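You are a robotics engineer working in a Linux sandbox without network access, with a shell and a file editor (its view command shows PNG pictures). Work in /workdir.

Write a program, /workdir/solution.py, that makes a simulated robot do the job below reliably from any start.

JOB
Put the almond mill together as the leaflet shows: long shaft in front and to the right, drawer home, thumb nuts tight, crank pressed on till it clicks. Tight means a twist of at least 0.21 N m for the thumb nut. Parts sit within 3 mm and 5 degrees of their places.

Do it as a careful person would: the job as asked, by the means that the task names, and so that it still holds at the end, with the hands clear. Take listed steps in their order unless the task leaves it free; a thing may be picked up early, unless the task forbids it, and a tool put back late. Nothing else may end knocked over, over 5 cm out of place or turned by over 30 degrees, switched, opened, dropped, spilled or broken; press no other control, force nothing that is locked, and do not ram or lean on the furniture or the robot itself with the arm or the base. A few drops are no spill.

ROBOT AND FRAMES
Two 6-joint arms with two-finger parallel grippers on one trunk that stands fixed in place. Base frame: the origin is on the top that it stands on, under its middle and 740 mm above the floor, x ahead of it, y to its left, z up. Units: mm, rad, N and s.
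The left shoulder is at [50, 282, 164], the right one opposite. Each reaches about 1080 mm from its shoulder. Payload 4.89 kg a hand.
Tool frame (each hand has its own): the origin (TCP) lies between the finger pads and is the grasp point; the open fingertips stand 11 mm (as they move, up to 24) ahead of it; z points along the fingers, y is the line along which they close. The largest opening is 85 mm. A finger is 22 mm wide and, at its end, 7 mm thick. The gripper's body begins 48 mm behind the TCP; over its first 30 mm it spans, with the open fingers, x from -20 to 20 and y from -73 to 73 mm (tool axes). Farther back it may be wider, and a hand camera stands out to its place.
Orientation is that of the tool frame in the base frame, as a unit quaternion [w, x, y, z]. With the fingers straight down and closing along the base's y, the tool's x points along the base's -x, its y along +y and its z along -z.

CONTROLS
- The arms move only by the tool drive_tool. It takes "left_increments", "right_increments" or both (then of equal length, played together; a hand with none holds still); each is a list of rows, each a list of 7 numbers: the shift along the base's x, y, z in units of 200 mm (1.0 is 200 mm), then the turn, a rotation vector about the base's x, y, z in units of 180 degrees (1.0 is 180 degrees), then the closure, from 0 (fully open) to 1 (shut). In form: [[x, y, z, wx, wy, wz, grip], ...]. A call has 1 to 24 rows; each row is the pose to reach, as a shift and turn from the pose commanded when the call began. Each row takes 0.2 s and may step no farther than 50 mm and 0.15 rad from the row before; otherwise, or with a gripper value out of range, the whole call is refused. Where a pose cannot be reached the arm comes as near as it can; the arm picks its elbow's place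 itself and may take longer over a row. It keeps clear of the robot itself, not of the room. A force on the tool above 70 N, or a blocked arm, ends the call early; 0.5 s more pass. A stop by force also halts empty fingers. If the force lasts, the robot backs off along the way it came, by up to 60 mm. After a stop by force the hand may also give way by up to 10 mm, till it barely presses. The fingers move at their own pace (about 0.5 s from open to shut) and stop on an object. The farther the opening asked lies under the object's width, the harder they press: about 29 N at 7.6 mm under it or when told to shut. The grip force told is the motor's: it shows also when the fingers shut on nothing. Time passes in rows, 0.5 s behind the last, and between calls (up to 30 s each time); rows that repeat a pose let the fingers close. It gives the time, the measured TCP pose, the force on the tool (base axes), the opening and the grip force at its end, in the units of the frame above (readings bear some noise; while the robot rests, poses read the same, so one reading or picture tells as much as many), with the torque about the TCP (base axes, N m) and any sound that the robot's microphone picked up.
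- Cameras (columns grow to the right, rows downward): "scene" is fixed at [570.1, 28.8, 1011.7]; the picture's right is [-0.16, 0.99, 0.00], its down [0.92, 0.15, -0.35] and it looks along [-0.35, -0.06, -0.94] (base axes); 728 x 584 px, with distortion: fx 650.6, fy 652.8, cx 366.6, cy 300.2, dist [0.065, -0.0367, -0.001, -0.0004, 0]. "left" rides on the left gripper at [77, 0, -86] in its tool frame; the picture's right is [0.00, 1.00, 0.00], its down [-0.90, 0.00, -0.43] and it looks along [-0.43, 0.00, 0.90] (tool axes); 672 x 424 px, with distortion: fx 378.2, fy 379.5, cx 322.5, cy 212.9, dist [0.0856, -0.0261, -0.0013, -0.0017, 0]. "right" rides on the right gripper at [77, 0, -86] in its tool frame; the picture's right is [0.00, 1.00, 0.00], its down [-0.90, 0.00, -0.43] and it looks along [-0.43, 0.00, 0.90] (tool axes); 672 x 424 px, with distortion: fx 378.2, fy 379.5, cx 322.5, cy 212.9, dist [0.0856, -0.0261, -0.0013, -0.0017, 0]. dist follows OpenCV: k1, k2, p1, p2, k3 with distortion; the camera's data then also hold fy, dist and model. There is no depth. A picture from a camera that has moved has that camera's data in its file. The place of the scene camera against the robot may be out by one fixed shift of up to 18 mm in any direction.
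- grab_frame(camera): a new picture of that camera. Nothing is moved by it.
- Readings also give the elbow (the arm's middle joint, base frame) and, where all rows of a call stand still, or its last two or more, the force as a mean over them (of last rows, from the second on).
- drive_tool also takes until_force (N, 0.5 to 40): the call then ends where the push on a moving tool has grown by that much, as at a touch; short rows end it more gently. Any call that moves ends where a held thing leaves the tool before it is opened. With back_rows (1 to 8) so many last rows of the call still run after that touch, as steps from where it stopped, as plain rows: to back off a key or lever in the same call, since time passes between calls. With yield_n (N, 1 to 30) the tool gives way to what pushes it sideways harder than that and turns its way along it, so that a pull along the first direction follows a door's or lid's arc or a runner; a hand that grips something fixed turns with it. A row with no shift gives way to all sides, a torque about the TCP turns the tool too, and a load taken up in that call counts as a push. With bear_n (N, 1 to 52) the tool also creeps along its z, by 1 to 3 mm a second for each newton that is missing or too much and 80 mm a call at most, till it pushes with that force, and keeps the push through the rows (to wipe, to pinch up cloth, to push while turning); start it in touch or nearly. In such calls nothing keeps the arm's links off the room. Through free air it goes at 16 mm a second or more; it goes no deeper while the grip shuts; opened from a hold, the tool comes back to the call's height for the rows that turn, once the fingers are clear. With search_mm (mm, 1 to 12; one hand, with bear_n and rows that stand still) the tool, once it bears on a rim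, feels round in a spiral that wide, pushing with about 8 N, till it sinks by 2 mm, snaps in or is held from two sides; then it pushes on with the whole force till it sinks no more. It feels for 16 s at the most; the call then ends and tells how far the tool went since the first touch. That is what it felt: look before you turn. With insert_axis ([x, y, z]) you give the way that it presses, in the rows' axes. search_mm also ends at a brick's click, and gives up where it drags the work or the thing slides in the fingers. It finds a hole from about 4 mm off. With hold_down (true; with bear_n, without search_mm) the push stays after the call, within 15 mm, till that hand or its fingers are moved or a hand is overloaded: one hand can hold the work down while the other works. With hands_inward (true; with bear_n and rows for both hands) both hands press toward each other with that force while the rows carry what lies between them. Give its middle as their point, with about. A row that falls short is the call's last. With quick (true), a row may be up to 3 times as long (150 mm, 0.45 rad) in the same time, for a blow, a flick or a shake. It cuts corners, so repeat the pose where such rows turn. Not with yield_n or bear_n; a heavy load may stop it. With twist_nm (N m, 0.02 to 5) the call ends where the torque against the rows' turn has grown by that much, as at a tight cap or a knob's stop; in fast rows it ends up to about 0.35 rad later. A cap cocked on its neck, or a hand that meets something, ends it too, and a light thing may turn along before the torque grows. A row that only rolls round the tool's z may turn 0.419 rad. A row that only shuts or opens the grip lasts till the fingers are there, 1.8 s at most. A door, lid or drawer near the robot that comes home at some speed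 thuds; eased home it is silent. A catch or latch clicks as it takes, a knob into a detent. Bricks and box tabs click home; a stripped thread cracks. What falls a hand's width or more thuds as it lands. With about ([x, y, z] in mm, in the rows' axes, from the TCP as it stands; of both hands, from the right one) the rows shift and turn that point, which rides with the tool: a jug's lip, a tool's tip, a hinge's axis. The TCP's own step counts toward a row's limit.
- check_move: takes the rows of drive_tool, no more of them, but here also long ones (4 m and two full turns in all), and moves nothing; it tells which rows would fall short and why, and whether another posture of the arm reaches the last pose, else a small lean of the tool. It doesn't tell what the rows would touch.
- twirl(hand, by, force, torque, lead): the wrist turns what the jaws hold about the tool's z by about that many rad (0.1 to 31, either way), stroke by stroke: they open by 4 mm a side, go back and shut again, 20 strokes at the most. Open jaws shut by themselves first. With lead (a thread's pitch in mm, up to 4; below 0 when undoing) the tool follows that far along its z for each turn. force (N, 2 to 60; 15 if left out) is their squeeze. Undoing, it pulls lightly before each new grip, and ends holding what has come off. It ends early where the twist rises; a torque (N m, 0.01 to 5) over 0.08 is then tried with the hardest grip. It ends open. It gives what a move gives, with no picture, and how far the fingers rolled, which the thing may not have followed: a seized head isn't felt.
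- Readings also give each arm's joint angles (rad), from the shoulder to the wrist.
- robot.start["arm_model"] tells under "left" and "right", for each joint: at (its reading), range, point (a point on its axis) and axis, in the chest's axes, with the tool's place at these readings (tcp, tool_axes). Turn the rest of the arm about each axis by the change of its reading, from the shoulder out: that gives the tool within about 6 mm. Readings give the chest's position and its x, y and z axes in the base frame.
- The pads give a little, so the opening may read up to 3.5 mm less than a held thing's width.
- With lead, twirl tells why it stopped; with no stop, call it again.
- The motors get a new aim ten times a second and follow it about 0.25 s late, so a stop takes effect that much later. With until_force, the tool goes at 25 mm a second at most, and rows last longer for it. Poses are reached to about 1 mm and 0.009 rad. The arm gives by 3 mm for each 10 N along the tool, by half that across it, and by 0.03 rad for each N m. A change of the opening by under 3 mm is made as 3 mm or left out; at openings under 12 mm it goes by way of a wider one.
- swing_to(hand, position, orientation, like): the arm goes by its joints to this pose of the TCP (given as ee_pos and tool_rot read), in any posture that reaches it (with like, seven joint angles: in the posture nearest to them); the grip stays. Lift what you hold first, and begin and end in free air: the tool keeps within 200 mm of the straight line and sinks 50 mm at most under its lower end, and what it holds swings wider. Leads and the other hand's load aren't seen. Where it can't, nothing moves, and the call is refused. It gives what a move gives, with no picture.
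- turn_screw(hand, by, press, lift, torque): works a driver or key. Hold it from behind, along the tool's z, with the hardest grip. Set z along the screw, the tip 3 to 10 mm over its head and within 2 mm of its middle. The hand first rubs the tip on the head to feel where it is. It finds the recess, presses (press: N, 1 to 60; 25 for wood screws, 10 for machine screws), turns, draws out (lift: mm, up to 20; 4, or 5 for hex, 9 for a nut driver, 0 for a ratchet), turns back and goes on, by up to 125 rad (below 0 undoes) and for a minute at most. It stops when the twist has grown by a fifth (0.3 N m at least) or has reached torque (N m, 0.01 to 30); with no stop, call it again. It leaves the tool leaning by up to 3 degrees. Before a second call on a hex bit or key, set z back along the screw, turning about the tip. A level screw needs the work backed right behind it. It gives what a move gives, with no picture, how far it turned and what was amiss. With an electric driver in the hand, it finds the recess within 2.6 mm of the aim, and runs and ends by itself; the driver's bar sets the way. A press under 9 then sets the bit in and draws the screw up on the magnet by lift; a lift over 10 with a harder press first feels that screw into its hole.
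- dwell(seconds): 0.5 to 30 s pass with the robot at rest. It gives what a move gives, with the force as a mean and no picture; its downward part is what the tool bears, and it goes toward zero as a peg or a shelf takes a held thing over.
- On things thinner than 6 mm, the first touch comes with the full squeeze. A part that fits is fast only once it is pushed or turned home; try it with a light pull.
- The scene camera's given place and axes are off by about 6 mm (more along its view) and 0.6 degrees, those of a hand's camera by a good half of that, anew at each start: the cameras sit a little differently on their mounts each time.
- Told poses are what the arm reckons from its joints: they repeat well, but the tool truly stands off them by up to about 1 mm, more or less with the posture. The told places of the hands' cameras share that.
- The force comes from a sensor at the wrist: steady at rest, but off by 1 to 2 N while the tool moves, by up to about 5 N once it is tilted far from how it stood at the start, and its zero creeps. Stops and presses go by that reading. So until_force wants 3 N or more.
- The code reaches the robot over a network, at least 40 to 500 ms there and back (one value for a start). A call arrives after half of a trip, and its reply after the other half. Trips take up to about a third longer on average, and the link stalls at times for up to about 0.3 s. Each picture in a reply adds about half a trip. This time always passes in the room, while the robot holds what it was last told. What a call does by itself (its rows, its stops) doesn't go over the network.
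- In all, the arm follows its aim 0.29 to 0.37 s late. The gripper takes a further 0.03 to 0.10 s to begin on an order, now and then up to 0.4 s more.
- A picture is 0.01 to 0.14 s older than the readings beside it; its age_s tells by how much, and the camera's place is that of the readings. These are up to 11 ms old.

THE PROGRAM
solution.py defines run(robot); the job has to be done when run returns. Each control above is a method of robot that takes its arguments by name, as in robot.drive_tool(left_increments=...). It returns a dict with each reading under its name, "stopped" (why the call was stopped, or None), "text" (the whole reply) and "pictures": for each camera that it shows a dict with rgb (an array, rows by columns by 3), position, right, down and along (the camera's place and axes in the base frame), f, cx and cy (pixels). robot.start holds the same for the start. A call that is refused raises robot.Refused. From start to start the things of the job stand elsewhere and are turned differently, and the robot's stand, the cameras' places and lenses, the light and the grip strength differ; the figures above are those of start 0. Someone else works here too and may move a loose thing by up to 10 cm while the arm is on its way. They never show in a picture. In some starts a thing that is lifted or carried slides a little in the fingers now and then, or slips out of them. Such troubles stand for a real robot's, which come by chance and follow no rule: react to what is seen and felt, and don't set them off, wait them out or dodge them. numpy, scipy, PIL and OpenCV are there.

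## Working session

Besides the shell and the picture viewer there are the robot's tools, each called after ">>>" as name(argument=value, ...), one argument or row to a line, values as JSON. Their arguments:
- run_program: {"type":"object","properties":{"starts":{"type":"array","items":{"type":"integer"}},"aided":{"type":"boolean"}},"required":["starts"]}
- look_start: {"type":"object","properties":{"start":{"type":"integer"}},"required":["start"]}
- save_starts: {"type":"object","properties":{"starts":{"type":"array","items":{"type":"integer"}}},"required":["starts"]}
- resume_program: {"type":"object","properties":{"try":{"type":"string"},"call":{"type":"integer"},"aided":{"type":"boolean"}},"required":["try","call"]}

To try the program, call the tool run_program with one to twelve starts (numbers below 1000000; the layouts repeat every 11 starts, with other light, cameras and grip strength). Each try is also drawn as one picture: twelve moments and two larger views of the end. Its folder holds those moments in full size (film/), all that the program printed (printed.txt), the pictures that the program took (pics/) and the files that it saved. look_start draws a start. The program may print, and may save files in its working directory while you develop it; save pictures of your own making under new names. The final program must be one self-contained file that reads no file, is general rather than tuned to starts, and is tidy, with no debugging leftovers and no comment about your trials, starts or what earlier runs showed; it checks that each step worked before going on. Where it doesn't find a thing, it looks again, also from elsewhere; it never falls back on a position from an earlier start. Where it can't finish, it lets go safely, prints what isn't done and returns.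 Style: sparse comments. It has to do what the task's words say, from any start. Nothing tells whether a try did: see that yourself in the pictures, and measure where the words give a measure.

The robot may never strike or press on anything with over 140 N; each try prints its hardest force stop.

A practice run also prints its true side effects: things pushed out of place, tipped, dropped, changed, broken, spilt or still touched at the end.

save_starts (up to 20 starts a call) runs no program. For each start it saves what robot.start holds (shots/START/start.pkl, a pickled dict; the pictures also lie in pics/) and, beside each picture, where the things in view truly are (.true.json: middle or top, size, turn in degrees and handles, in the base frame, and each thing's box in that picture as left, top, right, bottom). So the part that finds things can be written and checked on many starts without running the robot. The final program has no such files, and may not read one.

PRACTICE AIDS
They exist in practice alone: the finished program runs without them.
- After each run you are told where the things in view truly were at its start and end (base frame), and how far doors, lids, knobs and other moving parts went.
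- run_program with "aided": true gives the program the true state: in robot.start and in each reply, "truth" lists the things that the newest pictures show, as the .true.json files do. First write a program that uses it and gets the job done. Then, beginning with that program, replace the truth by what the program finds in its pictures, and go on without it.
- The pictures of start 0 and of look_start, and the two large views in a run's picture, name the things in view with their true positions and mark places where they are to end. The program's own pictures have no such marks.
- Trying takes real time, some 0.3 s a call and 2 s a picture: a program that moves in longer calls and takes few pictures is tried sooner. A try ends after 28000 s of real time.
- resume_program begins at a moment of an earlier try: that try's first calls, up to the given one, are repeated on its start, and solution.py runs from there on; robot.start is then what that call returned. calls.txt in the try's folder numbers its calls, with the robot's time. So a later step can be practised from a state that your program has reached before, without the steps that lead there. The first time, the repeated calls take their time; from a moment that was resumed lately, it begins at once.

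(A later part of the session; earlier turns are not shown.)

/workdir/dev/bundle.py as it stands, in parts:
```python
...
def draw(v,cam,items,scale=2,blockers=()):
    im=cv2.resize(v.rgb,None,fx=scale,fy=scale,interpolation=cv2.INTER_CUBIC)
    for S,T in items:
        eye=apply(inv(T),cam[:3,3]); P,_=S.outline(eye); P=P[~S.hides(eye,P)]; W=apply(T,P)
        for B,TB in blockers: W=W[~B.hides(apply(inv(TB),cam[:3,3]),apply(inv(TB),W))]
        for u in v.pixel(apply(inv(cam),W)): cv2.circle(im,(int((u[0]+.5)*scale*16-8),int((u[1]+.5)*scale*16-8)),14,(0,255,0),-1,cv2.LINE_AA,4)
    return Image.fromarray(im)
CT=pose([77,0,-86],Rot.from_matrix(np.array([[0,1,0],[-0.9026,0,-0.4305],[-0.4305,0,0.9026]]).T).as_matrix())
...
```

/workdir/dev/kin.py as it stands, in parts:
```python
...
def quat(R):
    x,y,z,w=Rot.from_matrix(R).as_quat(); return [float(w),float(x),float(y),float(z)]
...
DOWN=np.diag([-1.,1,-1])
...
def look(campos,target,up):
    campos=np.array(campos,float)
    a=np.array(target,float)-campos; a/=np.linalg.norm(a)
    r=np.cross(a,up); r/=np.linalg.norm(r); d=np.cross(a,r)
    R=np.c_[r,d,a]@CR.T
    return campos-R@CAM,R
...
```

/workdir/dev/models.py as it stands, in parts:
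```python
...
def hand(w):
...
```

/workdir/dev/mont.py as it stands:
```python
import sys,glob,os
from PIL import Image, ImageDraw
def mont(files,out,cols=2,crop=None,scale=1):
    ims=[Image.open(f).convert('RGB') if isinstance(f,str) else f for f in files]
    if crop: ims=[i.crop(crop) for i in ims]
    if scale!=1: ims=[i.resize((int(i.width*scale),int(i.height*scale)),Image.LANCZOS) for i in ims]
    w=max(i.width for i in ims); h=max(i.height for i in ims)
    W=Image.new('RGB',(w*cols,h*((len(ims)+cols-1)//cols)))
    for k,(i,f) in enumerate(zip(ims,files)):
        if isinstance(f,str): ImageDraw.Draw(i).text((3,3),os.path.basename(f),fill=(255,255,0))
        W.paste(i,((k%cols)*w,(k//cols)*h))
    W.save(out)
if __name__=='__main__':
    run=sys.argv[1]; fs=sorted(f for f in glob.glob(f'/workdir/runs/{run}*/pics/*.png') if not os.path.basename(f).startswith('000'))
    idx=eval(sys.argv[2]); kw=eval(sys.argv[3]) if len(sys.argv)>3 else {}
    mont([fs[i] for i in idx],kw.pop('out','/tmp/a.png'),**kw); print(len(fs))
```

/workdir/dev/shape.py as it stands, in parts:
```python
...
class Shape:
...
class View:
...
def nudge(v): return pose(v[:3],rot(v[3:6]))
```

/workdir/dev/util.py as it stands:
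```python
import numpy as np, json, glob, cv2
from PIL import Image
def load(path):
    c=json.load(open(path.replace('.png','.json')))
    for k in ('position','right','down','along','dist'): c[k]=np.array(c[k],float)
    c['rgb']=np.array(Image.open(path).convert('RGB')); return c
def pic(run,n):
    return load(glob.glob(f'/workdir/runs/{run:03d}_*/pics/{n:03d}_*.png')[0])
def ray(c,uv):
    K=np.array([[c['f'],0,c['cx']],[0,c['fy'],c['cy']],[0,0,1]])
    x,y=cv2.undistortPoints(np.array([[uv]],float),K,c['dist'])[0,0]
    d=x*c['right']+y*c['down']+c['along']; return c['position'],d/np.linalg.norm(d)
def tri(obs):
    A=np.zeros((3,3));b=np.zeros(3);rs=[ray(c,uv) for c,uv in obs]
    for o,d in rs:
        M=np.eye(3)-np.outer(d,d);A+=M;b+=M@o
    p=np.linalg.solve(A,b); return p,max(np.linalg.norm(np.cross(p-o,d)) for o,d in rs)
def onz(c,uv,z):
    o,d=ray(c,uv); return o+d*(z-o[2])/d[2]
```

>>> run_program(
  starts=[0,1,2,3,4,5,6,7,8,9,10],
)

```text
start 0: the program ran to its end; ended at 9 s after 11 calls; force stops 0; side effects: none; picture: runs/007_start0/film.png
truly, at the start (base frame, mm): flour drawer middle [267.0, -94.0, 21.0], turned 100.0 degrees; short shaft roller middle [34.0, 247.0, 30.0], turned 153.0 degrees; long shaft roller middle [119.0, 228.0, 30.0], turned 167.0 degrees; mill hopper middle [61.0, -168.0, 28.0], turned 105.0 degrees; hopper lid middle [314.0, -273.0, 17.0], turned 142.0 degrees; thumb nut middle [320.0, 62.0, 9.0], turned 126.0 degrees; thumb nut middle [285.0, 195.0, 9.0], turned 103.0 degrees; mill crank middle [259.0, 302.0, 9.0], turned -179.0 degrees
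truly, at the end (base frame, mm): flour drawer middle [267.0, -94.0, 21.0], turned 100.0 degrees; short shaft roller middle [34.0, 247.0, 30.0], turned 153.0 degrees; long shaft roller middle [119.0, 228.0, 30.0], turned 167.0 degrees; mill hopper middle [61.0, -168.0, 28.0], turned 105.0 degrees; hopper lid middle [314.0, -273.0, 17.0], turned 142.0 degrees; thumb nut middle [320.0, 62.0, 9.0], turned 126.0 degrees; thumb nut middle [285.0, 195.0, 9.0], turned 103.0 degrees; mill crank middle [259.0, 302.0, 9.0], turned -179.0 degrees; roller rest middle [71.0, 227.0, 7.0], turned 62.0 degrees

start 1: the program ran to its end; ended at 9 s after 11 calls; force stops 0; side effects: none; picture: runs/007_start1/film.png
truly, at the start (base frame, mm): flour drawer middle [88.0, 171.0, 21.0], turned -90.0 degrees; short shaft roller middle [278.0, -147.0, 30.0], turned -10.0 degrees; long shaft roller middle [191.0, -152.0, 30.0], turned 4.0 degrees; mill hopper middle [290.0, 158.0, 28.0], turned -155.0 degrees; thumb nut middle [-2.0, -77.0, 9.0], turned -88.0 degrees; thumb nut middle [47.0, -84.0, 9.0], turned -101.0 degrees; mill crank middle [62.0, -278.0, 9.0], turned -21.0 degrees; leaflet middle [499.0, 94.0, 133.0], turned -91.0 degrees
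truly, at the end (base frame, mm): flour drawer middle [88.0, 171.0, 21.0], turned -90.0 degrees; short shaft roller middle [278.0, -147.0, 30.0], turned -10.0 degrees; long shaft roller middle [191.0, -152.0, 30.0], turned 4.0 degrees; mill hopper middle [290.0, 158.0, 28.0], turned -155.0 degrees; hopper lid middle [216.0, 338.0, 17.0], turned -122.0 degrees; thumb nut middle [-2.0, -77.0, 9.0], turned -88.0 degrees; thumb nut middle [47.0, -84.0, 9.0], turned -101.0 degrees; mill crank middle [62.0, -278.0, 9.0], turned -21.0 degrees; leaflet middle [499.0, 94.0, 133.0], turned -91.0 degrees; roller rest middle [237.0, -138.0, 7.0], turned -102.0 degrees; round nozzle middle [175.0, -524.0, 22.0], turned -90.0 degrees; gun barrel middle [280.0, -580.0, 45.0], turned -90.0 degrees

start 2: the program ran to its end; ended at 9 s after 11 calls; force stops 0; side effects: none; picture: runs/007_start2/film.png
truly, at the start (base frame, mm): flour drawer middle [34.0, 133.0, 21.0], turned -97.0 degrees; short shaft roller middle [322.0, -226.0, 30.0], turned 6.0 degrees; long shaft roller middle [241.0, -257.0, 30.0], turned 21.0 degrees; mill hopper middle [288.0, 217.0, 28.0], turned -125.0 degrees; thumb nut middle [173.0, -90.0, 9.0], turned -73.0 degrees; thumb nut middle [3.0, -131.0, 9.0], turned -32.0 degrees; mill crank middle [60.0, -288.0, 9.0], turned -28.0 degrees; leaflet middle [502.0, 28.0, 133.0], turned -85.0 degrees
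truly, at the end (base frame, mm): flour drawer middle [34.0, 133.0, 21.0], turned -97.0 degrees; short shaft roller middle [322.0, -226.0, 30.0], turned 6.0 degrees; long shaft roller middle [241.0, -257.0, 30.0], turned 21.0 degrees; mill hopper middle [288.0, 217.0, 28.0], turned -125.0 degrees; hopper lid middle [128.0, 292.0, 17.0], turned 161.0 degrees; thumb nut middle [173.0, -90.0, 9.0], turned -73.0 degrees; thumb nut middle [3.0, -131.0, 9.0], turned -32.0 degrees; mill crank middle [60.0, -288.0, 9.0], turned -28.0 degrees; roller rest middle [281.0, -230.0, 7.0], turned -85.0 degrees; leaflet middle [502.0, 28.0, 133.0], turned -85.0 degrees; round nozzle middle [175.0, -524.0, 22.0], turned -90.0 degrees; gun barrel middle [280.0, -580.0, 45.0], turned -90.0 degrees

start 3: the program ran to its end; ended at 8 s after 11 calls; force stops 0; side effects: none; picture: runs/007_start3/film.png
truly, at the start (base frame, mm): flour drawer middle [315.0, -81.0, 21.0], turned 80.0 degrees; short shaft roller middle [61.0, 232.0, 30.0], turned 171.0 degrees; long shaft roller middle [148.0, 241.0, 30.0], turned -174.0 degrees; mill hopper middle [41.0, -168.0, 28.0], turned 104.0 degrees; hopper lid middle [243.0, -233.0, 17.0], turned -13.0 degrees; thumb nut middle [187.0, -78.0, 9.0], turned 29.0 degrees; thumb nut middle [300.0, 84.0, 9.0], turned -28.0 degrees; mill crank middle [316.0, 263.0, 9.0], turned 167.0 degrees
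truly, at the end (base frame, mm): flour drawer middle [315.0, -81.0, 21.0], turned 80.0 degrees; short shaft roller middle [61.0, 232.0, 30.0], turned 171.0 degrees; long shaft roller middle [148.0, 241.0, 30.0], turned -174.0 degrees; mill hopper middle [41.0, -168.0, 28.0], turned 104.0 degrees; hopper lid middle [243.0, -233.0, 17.0], turned -13.0 degrees; thumb nut middle [187.0, -78.0, 9.0], turned 29.0 degrees; thumb nut middle [300.0, 84.0, 9.0], turned -28.0 degrees; mill crank middle [316.0, 263.0, 9.0], turned 167.0 degrees; roller rest middle [103.0, 225.0, 7.0], turned 80.0 degrees

start 4: the program ran to its end; ended at 11 s after 11 calls; force stops 0; side effects: none; picture: runs/007_start4/film.png
truly, at the start (base frame, mm): flour drawer middle [45.0, 130.0, 21.0], turned -60.0 degrees; short shaft roller middle [250.0, -199.0, 30.0], turned 2.0 degrees; long shaft roller middle [166.0, -224.0, 30.0], turned 17.0 degrees; mill hopper middle [226.0, 232.0, 28.0], turned -116.0 degrees; hopper lid middle [23.0, 293.0, 17.0], turned -127.0 degrees; thumb nut middle [91.0, -115.0, 9.0], turned -64.0 degrees; thumb nut middle [37.0, -125.0, 9.0], turned -57.0 degrees; mill crank middle [19.0, -271.0, 9.0], turned -30.0 degrees; leaflet middle [440.0, 22.0, 133.0], turned -96.0 degrees; roller rest middle [208.0, -200.0, 7.0], turned -89.0 degrees
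truly, at the end (base frame, mm): flour drawer middle [45.0, 130.0, 21.0], turned -60.0 degrees; short shaft roller middle [250.0, -199.0, 30.0], turned 2.0 degrees; long shaft roller middle [166.0, -224.0, 30.0], turned 17.0 degrees; mill hopper middle [226.0, 232.0, 28.0], turned -116.0 degrees; hopper lid middle [23.0, 293.0, 17.0], turned -127.0 degrees; thumb nut middle [91.0, -115.0, 9.0], turned -64.0 degrees; thumb nut middle [37.0, -125.0, 9.0], turned -57.0 degrees; mill crank middle [19.0, -271.0, 9.0], turned -30.0 degrees; leaflet middle [440.0, 22.0, 133.0], turned -96.0 degrees; roller rest middle [208.0, -200.0, 7.0], turned -89.0 degrees
stopped in row 6 (right hand): the arm was blocked; the commanded pose is now the measured one

start 5: the program ran to its end; ended at 8 s after 11 calls; force stops 0; side effects: none; picture: runs/007_start5/film.png
truly, at the start (base frame, mm): flour drawer middle [239.0, 114.0, 21.0], turned -14.0 degrees; short shaft roller middle [309.0, -210.0, 30.0], turned 5.0 degrees; long shaft roller middle [226.0, -238.0, 30.0], turned 19.0 degrees; mill hopper middle [261.0, 325.0, 28.0], turned 65.0 degrees; hopper lid middle [17.0, 255.0, 17.0], turned -5.0 degrees; thumb nut middle [128.0, -162.0, 9.0], turned -61.0 degrees; thumb nut middle [14.0, -177.0, 9.0], turned -88.0 degrees; leaflet middle [507.0, -31.0, 133.0], turned -88.0 degrees
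truly, at the end (base frame, mm): flour drawer middle [239.0, 114.0, 21.0], turned -14.0 degrees; short shaft roller middle [309.0, -210.0, 30.0], turned 5.0 degrees; long shaft roller middle [226.0, -238.0, 30.0], turned 19.0 degrees; mill hopper middle [261.0, 325.0, 28.0], turned 65.0 degrees; hopper lid middle [17.0, 255.0, 17.0], turned -5.0 degrees; thumb nut middle [128.0, -162.0, 9.0], turned -61.0 degrees; thumb nut middle [14.0, -177.0, 9.0], turned -88.0 degrees; mill crank middle [78.0, -304.0, 9.0], turned 8.0 degrees; roller rest middle [267.0, -213.0, 7.0], turned -87.0 degrees; leaflet middle [507.0, -31.0, 133.0], turned -88.0 degrees

start 6: the program ran to its end; ended at 9 s after 11 calls; force stops 0; side effects: none; picture: runs/007_start6/film.png
truly, at the start (base frame, mm): flour drawer middle [34.0, 127.0, 21.0], turned -92.0 degrees; short shaft roller middle [271.0, -194.0, 30.0], turned -3.0 degrees; long shaft roller middle [185.0, -211.0, 30.0], turned 12.0 degrees; mill hopper middle [341.0, 305.0, 28.0], turned 138.0 degrees; hopper lid middle [84.0, 261.0, 17.0], turned 86.0 degrees; thumb nut middle [164.0, -49.0, 9.0], turned -115.0 degrees; thumb nut middle [80.0, -150.0, 9.0], turned -122.0 degrees; mill crank middle [66.0, -246.0, 9.0], turned 1.0 degrees; leaflet middle [449.0, -38.0, 133.0], turned -92.0 degrees
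truly, at the end (base frame, mm): flour drawer middle [34.0, 127.0, 21.0], turned -92.0 degrees; short shaft roller middle [271.0, -194.0, 30.0], turned -3.0 degrees; long shaft roller middle [185.0, -211.0, 30.0], turned 12.0 degrees; mill hopper middle [341.0, 305.0, 28.0], turned 138.0 degrees; hopper lid middle [84.0, 261.0, 17.0], turned 86.0 degrees; thumb nut middle [164.0, -49.0, 9.0], turned -115.0 degrees; thumb nut middle [80.0, -150.0, 9.0], turned -122.0 degrees; mill crank middle [66.0, -246.0, 9.0], turned 1.0 degrees; leaflet middle [449.0, -38.0, 133.0], turned -92.0 degrees; roller rest middle [229.0, -191.0, 7.0], turned -94.0 degrees; round nozzle middle [175.0, -474.0, 22.0], turned -90.0 degrees; gun barrel middle [280.0, -530.0, 45.0], turned -90.0 degrees; nozzle block middle [175.0, -510.0, 11.0], turned -90.0 degrees; star nozzle middle [175.0, -546.0, 22.0], turned -90.0 degrees

start 7: the program ran to its end; ended at 9 s after 11 calls; force stops 0; side effects: none; picture: runs/007_start7/film.png
truly, at the start (base frame, mm): flour drawer middle [61.0, 141.0, 21.0], turned -58.0 degrees; short shaft roller middle [311.0, -146.0, 30.0], turned -10.0 degrees; long shaft roller middle [224.0, -153.0, 30.0], turned 5.0 degrees; mill hopper middle [281.0, 166.0, 28.0], turned -63.0 degrees; thumb nut middle [52.0, -66.0, 9.0], turned 72.0 degrees; thumb nut middle [116.0, -118.0, 9.0], turned 142.0 degrees; mill crank middle [125.0, -297.0, 9.0], turned 13.0 degrees; leaflet middle [498.0, -49.0, 133.0], turned -85.0 degrees; roller rest middle [270.0, -138.0, 7.0], turned -101.0 degrees
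truly, at the end (base frame, mm): flour drawer middle [61.0, 141.0, 21.0], turned -58.0 degrees; short shaft roller middle [311.0, -146.0, 30.0], turned -10.0 degrees; long shaft roller middle [224.0, -153.0, 30.0], turned 5.0 degrees; mill hopper middle [281.0, 166.0, 28.0], turned -63.0 degrees; hopper lid middle [44.0, 260.0, 17.0], turned 97.0 degrees; thumb nut middle [52.0, -66.0, 9.0], turned 72.0 degrees; thumb nut middle [116.0, -118.0, 9.0], turned 142.0 degrees; mill crank middle [125.0, -297.0, 9.0], turned 13.0 degrees; roller rest middle [270.0, -138.0, 7.0], turned -101.0 degrees; leaflet middle [498.0, -49.0, 133.0], turned -85.0 degrees; round nozzle middle [175.0, -524.0, 22.0], turned -90.0 degrees; gun barrel middle [280.0, -580.0, 45.0], turned -90.0 degrees

start 8: the program ran to its end; ended at 10 s after 11 calls; force stops 0; side effects: none; picture: runs/007_start8/film.png
truly, at the start (base frame, mm): flour drawer middle [110.0, 135.0, 21.0], turned -79.0 degrees; short shaft roller middle [332.0, -192.0, 30.0], turned -2.0 degrees; long shaft roller middle [247.0, -210.0, 30.0], turned 13.0 degrees; mill hopper middle [274.0, 242.0, 28.0], turned 84.0 degrees; hopper lid middle [100.0, 297.0, 17.0], turned 31.0 degrees; thumb nut middle [147.0, -224.0, 9.0], turned -22.0 degrees; thumb nut middle [103.0, -103.0, 9.0], turned 102.0 degrees; mill crank middle [140.0, -305.0, 9.0], turned -26.0 degrees; leaflet middle [515.0, 70.0, 133.0], turned -91.0 degrees; roller rest middle [290.0, -189.0, 7.0], turned -93.0 degrees
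truly, at the end (base frame, mm): flour drawer middle [110.0, 135.0, 21.0], turned -79.0 degrees; short shaft roller middle [332.0, -192.0, 30.0], turned -2.0 degrees; long shaft roller middle [247.0, -210.0, 30.0], turned 13.0 degrees; mill hopper middle [274.0, 242.0, 28.0], turned 84.0 degrees; hopper lid middle [100.0, 297.0, 17.0], turned 31.0 degrees; thumb nut middle [147.0, -224.0, 9.0], turned -22.0 degrees; thumb nut middle [103.0, -103.0, 9.0], turned 102.0 degrees; mill crank middle [140.0, -305.0, 9.0], turned -26.0 degrees; roller rest middle [290.0, -189.0, 7.0], turned -93.0 degrees; leaflet middle [515.0, 70.0, 133.0], turned -91.0 degrees; round nozzle middle [175.0, -524.0, 22.0], turned -90.0 degrees; gun barrel middle [280.0, -580.0, 45.0], turned -90.0 degrees

start 9: the program ran to its end; ended at 14 s after 11 calls; force stops 0; side effects: none; picture: runs/007_start9/film.png
truly, at the start (base frame, mm): flour drawer middle [48.0, 173.0, 21.0], turned -93.0 degrees; short shaft roller middle [310.0, -240.0, 30.0], turned -7.0 degrees; long shaft roller middle [224.0, -251.0, 30.0], turned 8.0 degrees; mill hopper middle [297.0, 191.0, 28.0], turned 61.0 degrees; hopper lid middle [124.0, 294.0, 17.0], turned 168.0 degrees; thumb nut middle [130.0, -172.0, 9.0], turned 19.0 degrees; thumb nut middle [186.0, -133.0, 9.0], turned -78.0 degrees; mill crank middle [84.0, -274.0, 9.0], turned -4.0 degrees; leaflet middle [499.0, 14.0, 133.0], turned -87.0 degrees
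truly, at the end (base frame, mm): flour drawer middle [48.0, 173.0, 21.0], turned -93.0 degrees; short shaft roller middle [310.0, -240.0, 30.0], turned -7.0 degrees; long shaft roller middle [224.0, -251.0, 30.0], turned 8.0 degrees; mill hopper middle [297.0, 191.0, 28.0], turned 61.0 degrees; hopper lid middle [124.0, 294.0, 17.0], turned 168.0 degrees; thumb nut middle [130.0, -172.0, 9.0], turned 19.0 degrees; thumb nut middle [186.0, -133.0, 9.0], turned -78.0 degrees; mill crank middle [84.0, -274.0, 9.0], turned -4.0 degrees; roller rest middle [269.0, -234.0, 7.0], turned -98.0 degrees; leaflet middle [499.0, 14.0, 133.0], turned -87.0 degrees; round nozzle middle [175.0, -524.0, 22.0], turned -90.0 degrees; gun barrel middle [280.0, -580.0, 45.0], turned -90.0 degrees

start 10: the program ran to its end; ended at 9 s after 11 calls; force stops 0; side effects: none; picture: runs/007_start10/film.png
truly, at the start (base frame, mm): flour drawer middle [63.0, 124.0, 21.0], turned -67.0 degrees; short shaft roller middle [309.0, -141.0, 30.0], turned -5.0 degrees; long shaft roller middle [223.0, -154.0, 30.0], turned 9.0 degrees; mill hopper middle [300.0, 169.0, 28.0], turned 141.0 degrees; hopper lid middle [114.0, 271.0, 17.0], turned -148.0 degrees; thumb nut middle [52.0, -61.0, 9.0], turned -99.0 degrees; thumb nut middle [118.0, -121.0, 9.0], turned -77.0 degrees; mill crank middle [74.0, -263.0, 9.0], turned -29.0 degrees; leaflet middle [527.0, 53.0, 133.0], turned -89.0 degrees; roller rest middle [267.0, -136.0, 7.0], turned -96.0 degrees
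truly, at the end (base frame, mm): flour drawer middle [63.0, 124.0, 21.0], turned -67.0 degrees; short shaft roller middle [309.0, -141.0, 30.0], turned -5.0 degrees; long shaft roller middle [223.0, -154.0, 30.0], turned 9.0 degrees; mill hopper middle [300.0, 169.0, 28.0], turned 141.0 degrees; hopper lid middle [114.0, 271.0, 17.0], turned -148.0 degrees; thumb nut middle [52.0, -61.0, 9.0], turned -99.0 degrees; thumb nut middle [118.0, -121.0, 9.0], turned -77.0 degrees; mill crank middle [74.0, -263.0, 9.0], turned -29.0 degrees; roller rest middle [267.0, -136.0, 7.0], turned -96.0 degrees; leaflet middle [527.0, 53.0, 133.0], turned -89.0 degrees; round nozzle middle [175.0, -524.0, 22.0], turned -90.0 degrees; gun barrel middle [280.0, -580.0, 45.0], turned -90.0 degrees
```

```bash
cd /workdir; python3 - <<'EOF'
import sys; sys.path.insert(0,'dev')
import pickle, kin, mont, util, numpy as np
from PIL import Image
np.set_printoptions(precision=2,suppress=True)
L=pickle.load(open('runs/007_start4/log.pkl','rb'))
for c,p,r in L:
    if c=='right': print(r['stopped'],r['right_ee_pos'],r['right_joint angles'],r['right_elbow'],r['left_ee_pos'],r['left_elbow'],r['right_contact_force'])
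L2=pickle.load(open('runs/007_start9/log.pkl','rb'))
mont.mont([Image.fromarray(L[i][1]['rgb']) for i in (0,1,3,4)]+[Image.fromarray(L2[i][1]['rgb']) for i in (5,6)],'/tmp/a.png')
for s in (4,6,1):
  d=pickle.load(open(f'shots/{s}/start.pkl','rb')); c=d['pictures']['scene']
  for uv in {4:[(185,147),(560,215)],6:[(172,141),(560,160)],1:[(190,163),(620,135)]}[s]: print(s,util.onz(c,uv,0))
EOF
cat runs/007_start4/calls.txt | head -5
```

```text
stopped in row 6 (right hand): the arm was blocked; the commanded pose is now the measured one [442.5, -197.9, 395.0] [0.162, 0.094, 0.0, 1.302, 0.953, 1.475, 0.126] [97.9, -406.8, 587.1] [428.1, 215.8, 397.6] [81.2, 410.1, 588.1] [-0.4, -0.3, -0.2]
None [322.1, -154.1, 290.6] [0.176, 0.03, 0.0, 1.716, 0.942, 1.225, -0.108] [71.9, -411.0, 589.0] [320.9, 155.7, 291.5] [66.0, 412.1, 589.1] [-0.8, 0.4, 0.8]
None [315.3, -205.7, 286.4] [0.218, -0.105, 0.0, 1.787, 1.098, 1.489, 0.208] [15.1, -423.1, 587.1] [315.4, 206.2, 285.6] [17.0, 422.0, 587.0] [-0.4, 0.3, 0.9]
4 [622.53 539.07   0.  ]
4 [ 629.8  -503.87    0.  ]
6 [660.12 607.06   0.  ]
6 [ 654.42 -502.53    0.  ]
1 [669.07 555.22   0.  ]
1 [ 660.89 -498.96    0.  ]
1 2.4 s drive_tool
2 4.3 s drive_tool
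3 4.5 s grab_frame
4 5.0 s grab_frame
5 5.4 s grab_frame
```

View /tmp/a.png

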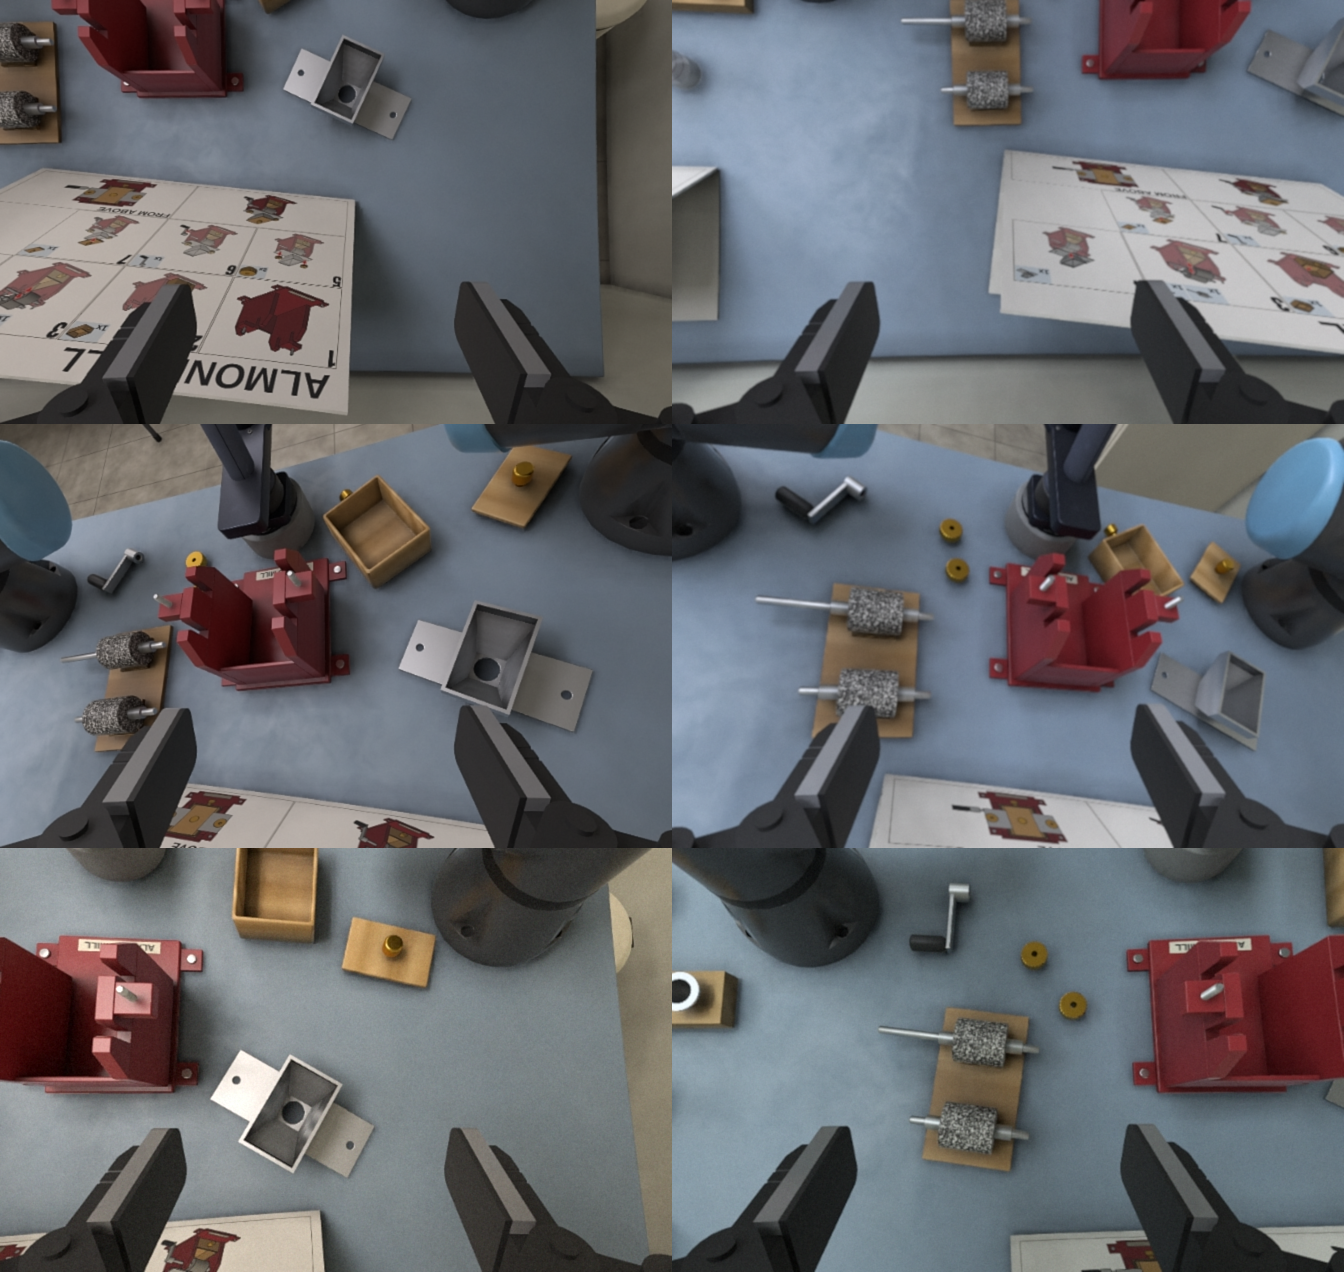

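```bash
cd /workdir; cat > solution.py <<'EOF'
import sys; sys.path.insert(0,'/workdir/dev')
from kin import *
def run(robot):
    def go(h,p,R):
        try:
            r=robot.swing_to(hand=h,position=[float(v) for v in p],orientation=quat(R))
            print('ok',r['stopped'],np.round(p),r[h+'_joint angles']); return True
        except robot.Refused as e:
            print('refused',np.round(p),e); return False
    def shot(h,c,t,up):
        p,R=look(c,t,up)
        if go(h,p,R): robot.grab_frame(camera=h)
    go('right',np.array([400,-350,350.]),DOWN)
    go('left',np.array([380,300,420.]),DOWN)
    shot('left',[330,250,520],[650,50,450],[0,0,1])
    shot('left',[330,250,560],[650,0,700],[0,0,1])
    shot('left',[380,250,520],[550,-200,600],[0,0,1])
    shot('left',[330,250,520],[550,600,500],[0,0,1])
EOF
```

```text
(no output)
```

>>> run_program(
  starts=[4],
)

```text
start 4: the program ran to its end; ended at 13 s after 9 calls; force stops 0; side effects: none; picture: runs/008_start4/film.png
truly, at the start (base frame, mm): flour drawer middle [45.0, 130.0, 21.0], turned -60.0 degrees; short shaft roller middle [250.0, -199.0, 30.0], turned 2.0 degrees; long shaft roller middle [166.0, -224.0, 30.0], turned 17.0 degrees; mill hopper middle [226.0, 232.0, 28.0], turned -116.0 degrees; hopper lid middle [23.0, 293.0, 17.0], turned -127.0 degrees; thumb nut middle [91.0, -115.0, 9.0], turned -64.0 degrees; thumb nut middle [37.0, -125.0, 9.0], turned -57.0 degrees; mill crank middle [19.0, -271.0, 9.0], turned -30.0 degrees; leaflet middle [440.0, 22.0, 133.0], turned -96.0 degrees; roller rest middle [208.0, -200.0, 7.0], turned -89.0 degrees
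truly, at the end (base frame, mm): flour drawer middle [45.0, 130.0, 21.0], turned -60.0 degrees; short shaft roller middle [250.0, -199.0, 30.0], turned 2.0 degrees; long shaft roller middle [166.0, -224.0, 30.0], turned 17.0 degrees; mill hopper middle [226.0, 232.0, 28.0], turned -116.0 degrees; hopper lid middle [23.0, 293.0, 17.0], turned -127.0 degrees; thumb nut middle [91.0, -115.0, 9.0], turned -64.0 degrees; thumb nut middle [37.0, -125.0, 9.0], turned -57.0 degrees; gun barrel middle [230.0, -580.0, 45.0], turned -90.0 degrees; roller rest middle [208.0, -200.0, 7.0], turned -89.0 degrees; leaflet middle [440.0, 22.0, 133.0], turned -96.0 degrees
ok None [ 400. -350.  350.] [-0.192, -0.41, 0.0, 1.883, 1.475, 1.571, -0.192]
ok None [380. 300. 420.] [-0.044, -0.396, 0.0, 1.695, 1.302, 1.573, -0.044]
ok None [417. 195. 468.] [-0.234, -0.766, 0.0, 2.265, 0.297, -0.81, 0.255]
ok None [421. 179. 565.] [0.0, -0.606, 0.0, 2.316, 1.031, -1.114, 0.501]
ok None [420. 143. 506.] [-0.15, -0.45, 0.0, 2.414, 1.669, -0.642, 1.21]
refused [388. 342. 482.] it found no way there; nothing moved
```

```bash
cd /workdir; python3 dev/mont.py 008 '[0,1,2]' "dict(cols=3,scale=0.7)"
```

```text
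3
```

View /tmp/a.png

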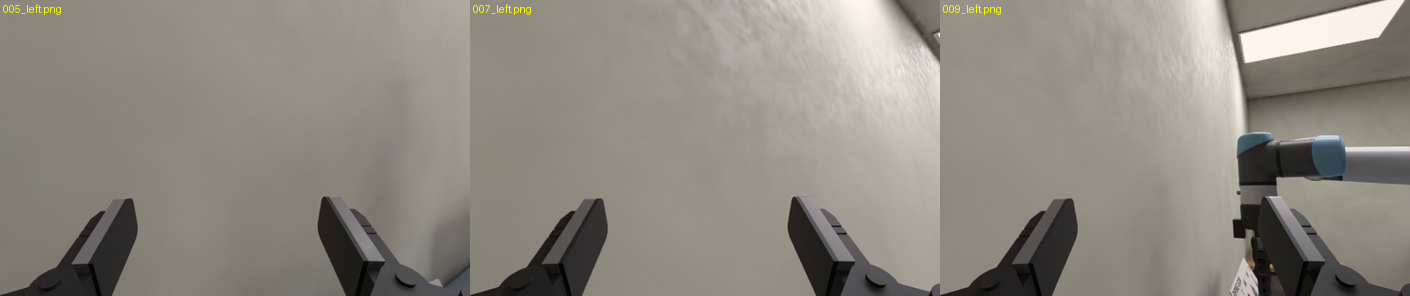

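```bash
cd /workdir; cat > /tmp/t.py <<'EOF'
import sys; sys.path.insert(0,'/workdir/dev')
from bundle import *
import pickle, mont
mounts,o0=pickle.load(open('/tmp/b2.pkl','rb'))
out=[]
for run,n,h,w,crop in ((4,53,'left',85,(0,250,230,424)),(4,29,'right',85,(430,250,660,424)),(5,11,'left',34.3,(120,240,350,414)),(5,14,'left',0,(210,240,440,414))):
    v=View(util.pic(run,n)); S=hand(w); S=Shape(S.solids,step=3)
    out.append(draw(v,CT@nudge(mounts[h]),[(S,np.eye(4))],3).crop([c*3 for c in crop]).point(lambda x:255*(x/255)**.6))
mont.mont(out,'/tmp/a.png',cols=2)
EOF
python3 /tmp/t.py
```

```text
(no output)
```

View /tmp/a.png

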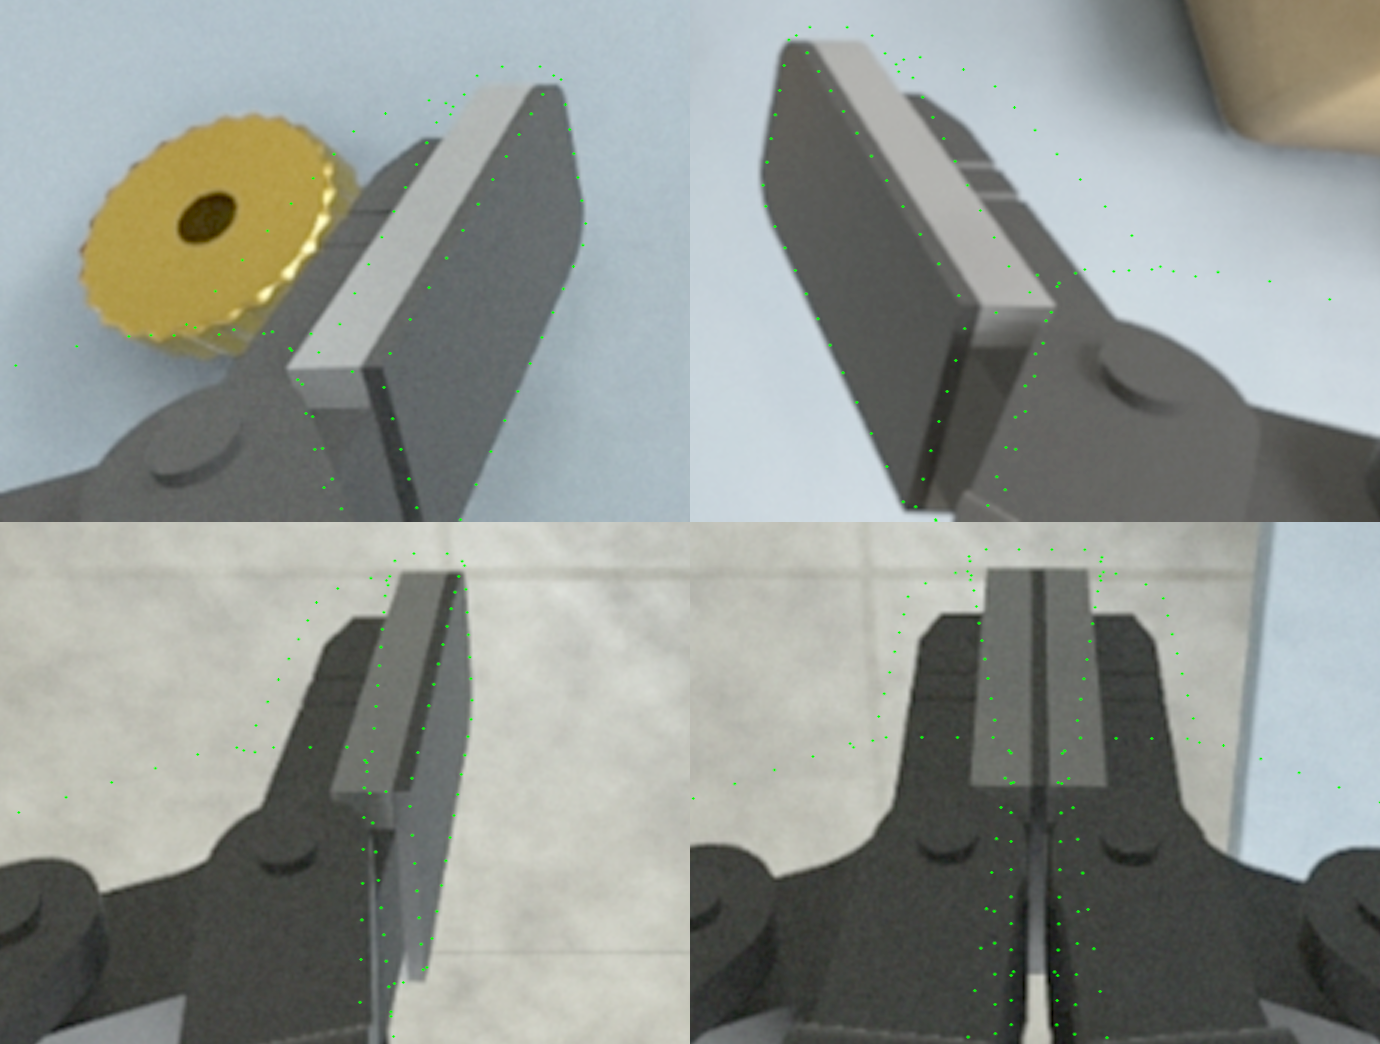

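```bash
cd /workdir; cat > /tmp/t.py <<'EOF'
import sys; sys.path.insert(0,'/workdir/dev')
from bundle import *
import pickle, mont
mounts,o0=pickle.load(open('/tmp/b2.pkl','rb'))
def bp(run,n,h,crop,off,uv,ax,val):
    c=dict(util.pic(run,n)); T=CT@nudge(mounts[h]); c.update(position=T[:3,3],right=T[:3,0],down=T[:3,1],along=T[:3,2])
    o,d=util.ray(c,((uv[0]-off[0]+.5)/3-.5+crop[0],(uv[1]-off[1]+.5)/3-.5+crop[1])); return o+d*(val-o[ax])/d[ax]
A=(4,53,'left',(0,250),(0,0)); B=(4,29,'right',(430,250),(690,0)); C=(5,11,'left',(120,240),(0,522)); D=(5,14,'left',(210,240),(690,522))
for nm,im,x,uvs in (('A',A,11,[(480,85),(532,85),(548,85),(288,370),(362,367),(384,367)]),('B',B,11,[(862,42),(815,42),(1056,306),(980,306),(962,306)]),('C',C,11,[(402,573),(447,573),(458,573),(332,793),(394,793),(410,793)]),('D',D,11,[(987,569),(1031,569),(1046,569),(1088,569),(972,785),(1107,785)]),
  ('Df',D,7.5,[(940,615),(920,640),(893,812),(875,838),(775,880),(735,845),(1135,615),(1155,640),(1182,808)]),('Af',A,7.5,[(425,138),(380,170),(225,378),(150,400),(97,462),(0,493)])):
    print(nm,*[bp(*im,uv,0,x)[1:] for uv in uvs])
print([bp(*A,uv,1,-42.5) for uv in [(548,85),(561,90),(583,205),(582,235),(462,520)]])
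print([bp(*B,uv,1,42.5) for uv in [(795,42),(783,48),(761,170),(766,200),(905,510)]])
EOF
python3 /tmp/t.py
```

```text
A [-49.04   7.83] [-44.    7.8] [-42.44   7.79] [-48.87 -26.26] [-43.85 -26.12] [-42.31 -26.15]
B [48.56  8.22] [43.95  8.19] [ 48.93 -25.77] [ 43.56 -25.91] [ 42.28 -25.94]
C [-23.36  19.59] [-18.45  19.62] [-17.25  19.63] [-23.37 -13.94] [-18.29 -13.97] [-16.98 -13.98]
D [-5.32 20.53] [-0.45 20.58] [ 1.21 20.6 ] [ 5.87 20.65] [ -5.3  -13.05] [  5.99 -12.96]
Df [-10.33  16.75] [-12.09  12.16] [-12.11 -12.44] [-13.26 -15.36] [-20.57 -19.69] [-24.59 -16.04] [10.93 16.95] [12.66 12.39] [ 12.6  -11.79]
Af [-53.36   4.1 ] [-55.4   -0.55] [-55.53 -23.72] [-59.66 -25.51] [-59.9  -30.47] [-64.55 -32.63]
[array([ 10.91, -42.5 ,   7.92]), array([  8.33, -42.5 ,  10.67]), array([ -7.12, -42.5 ,  11.23]), array([ -9.92, -42.5 ,   9.74]), array([-11.4 , -42.5 , -21.57])]
[array([10.21, 42.5 ,  9.37]), array([ 7.78, 42.5 , 11.93]), array([-8.28, 42.5 , 12.07]), array([-10.24,  42.5 ,   9.5 ]), array([-11.29,  42.5 , -25.43])]
```

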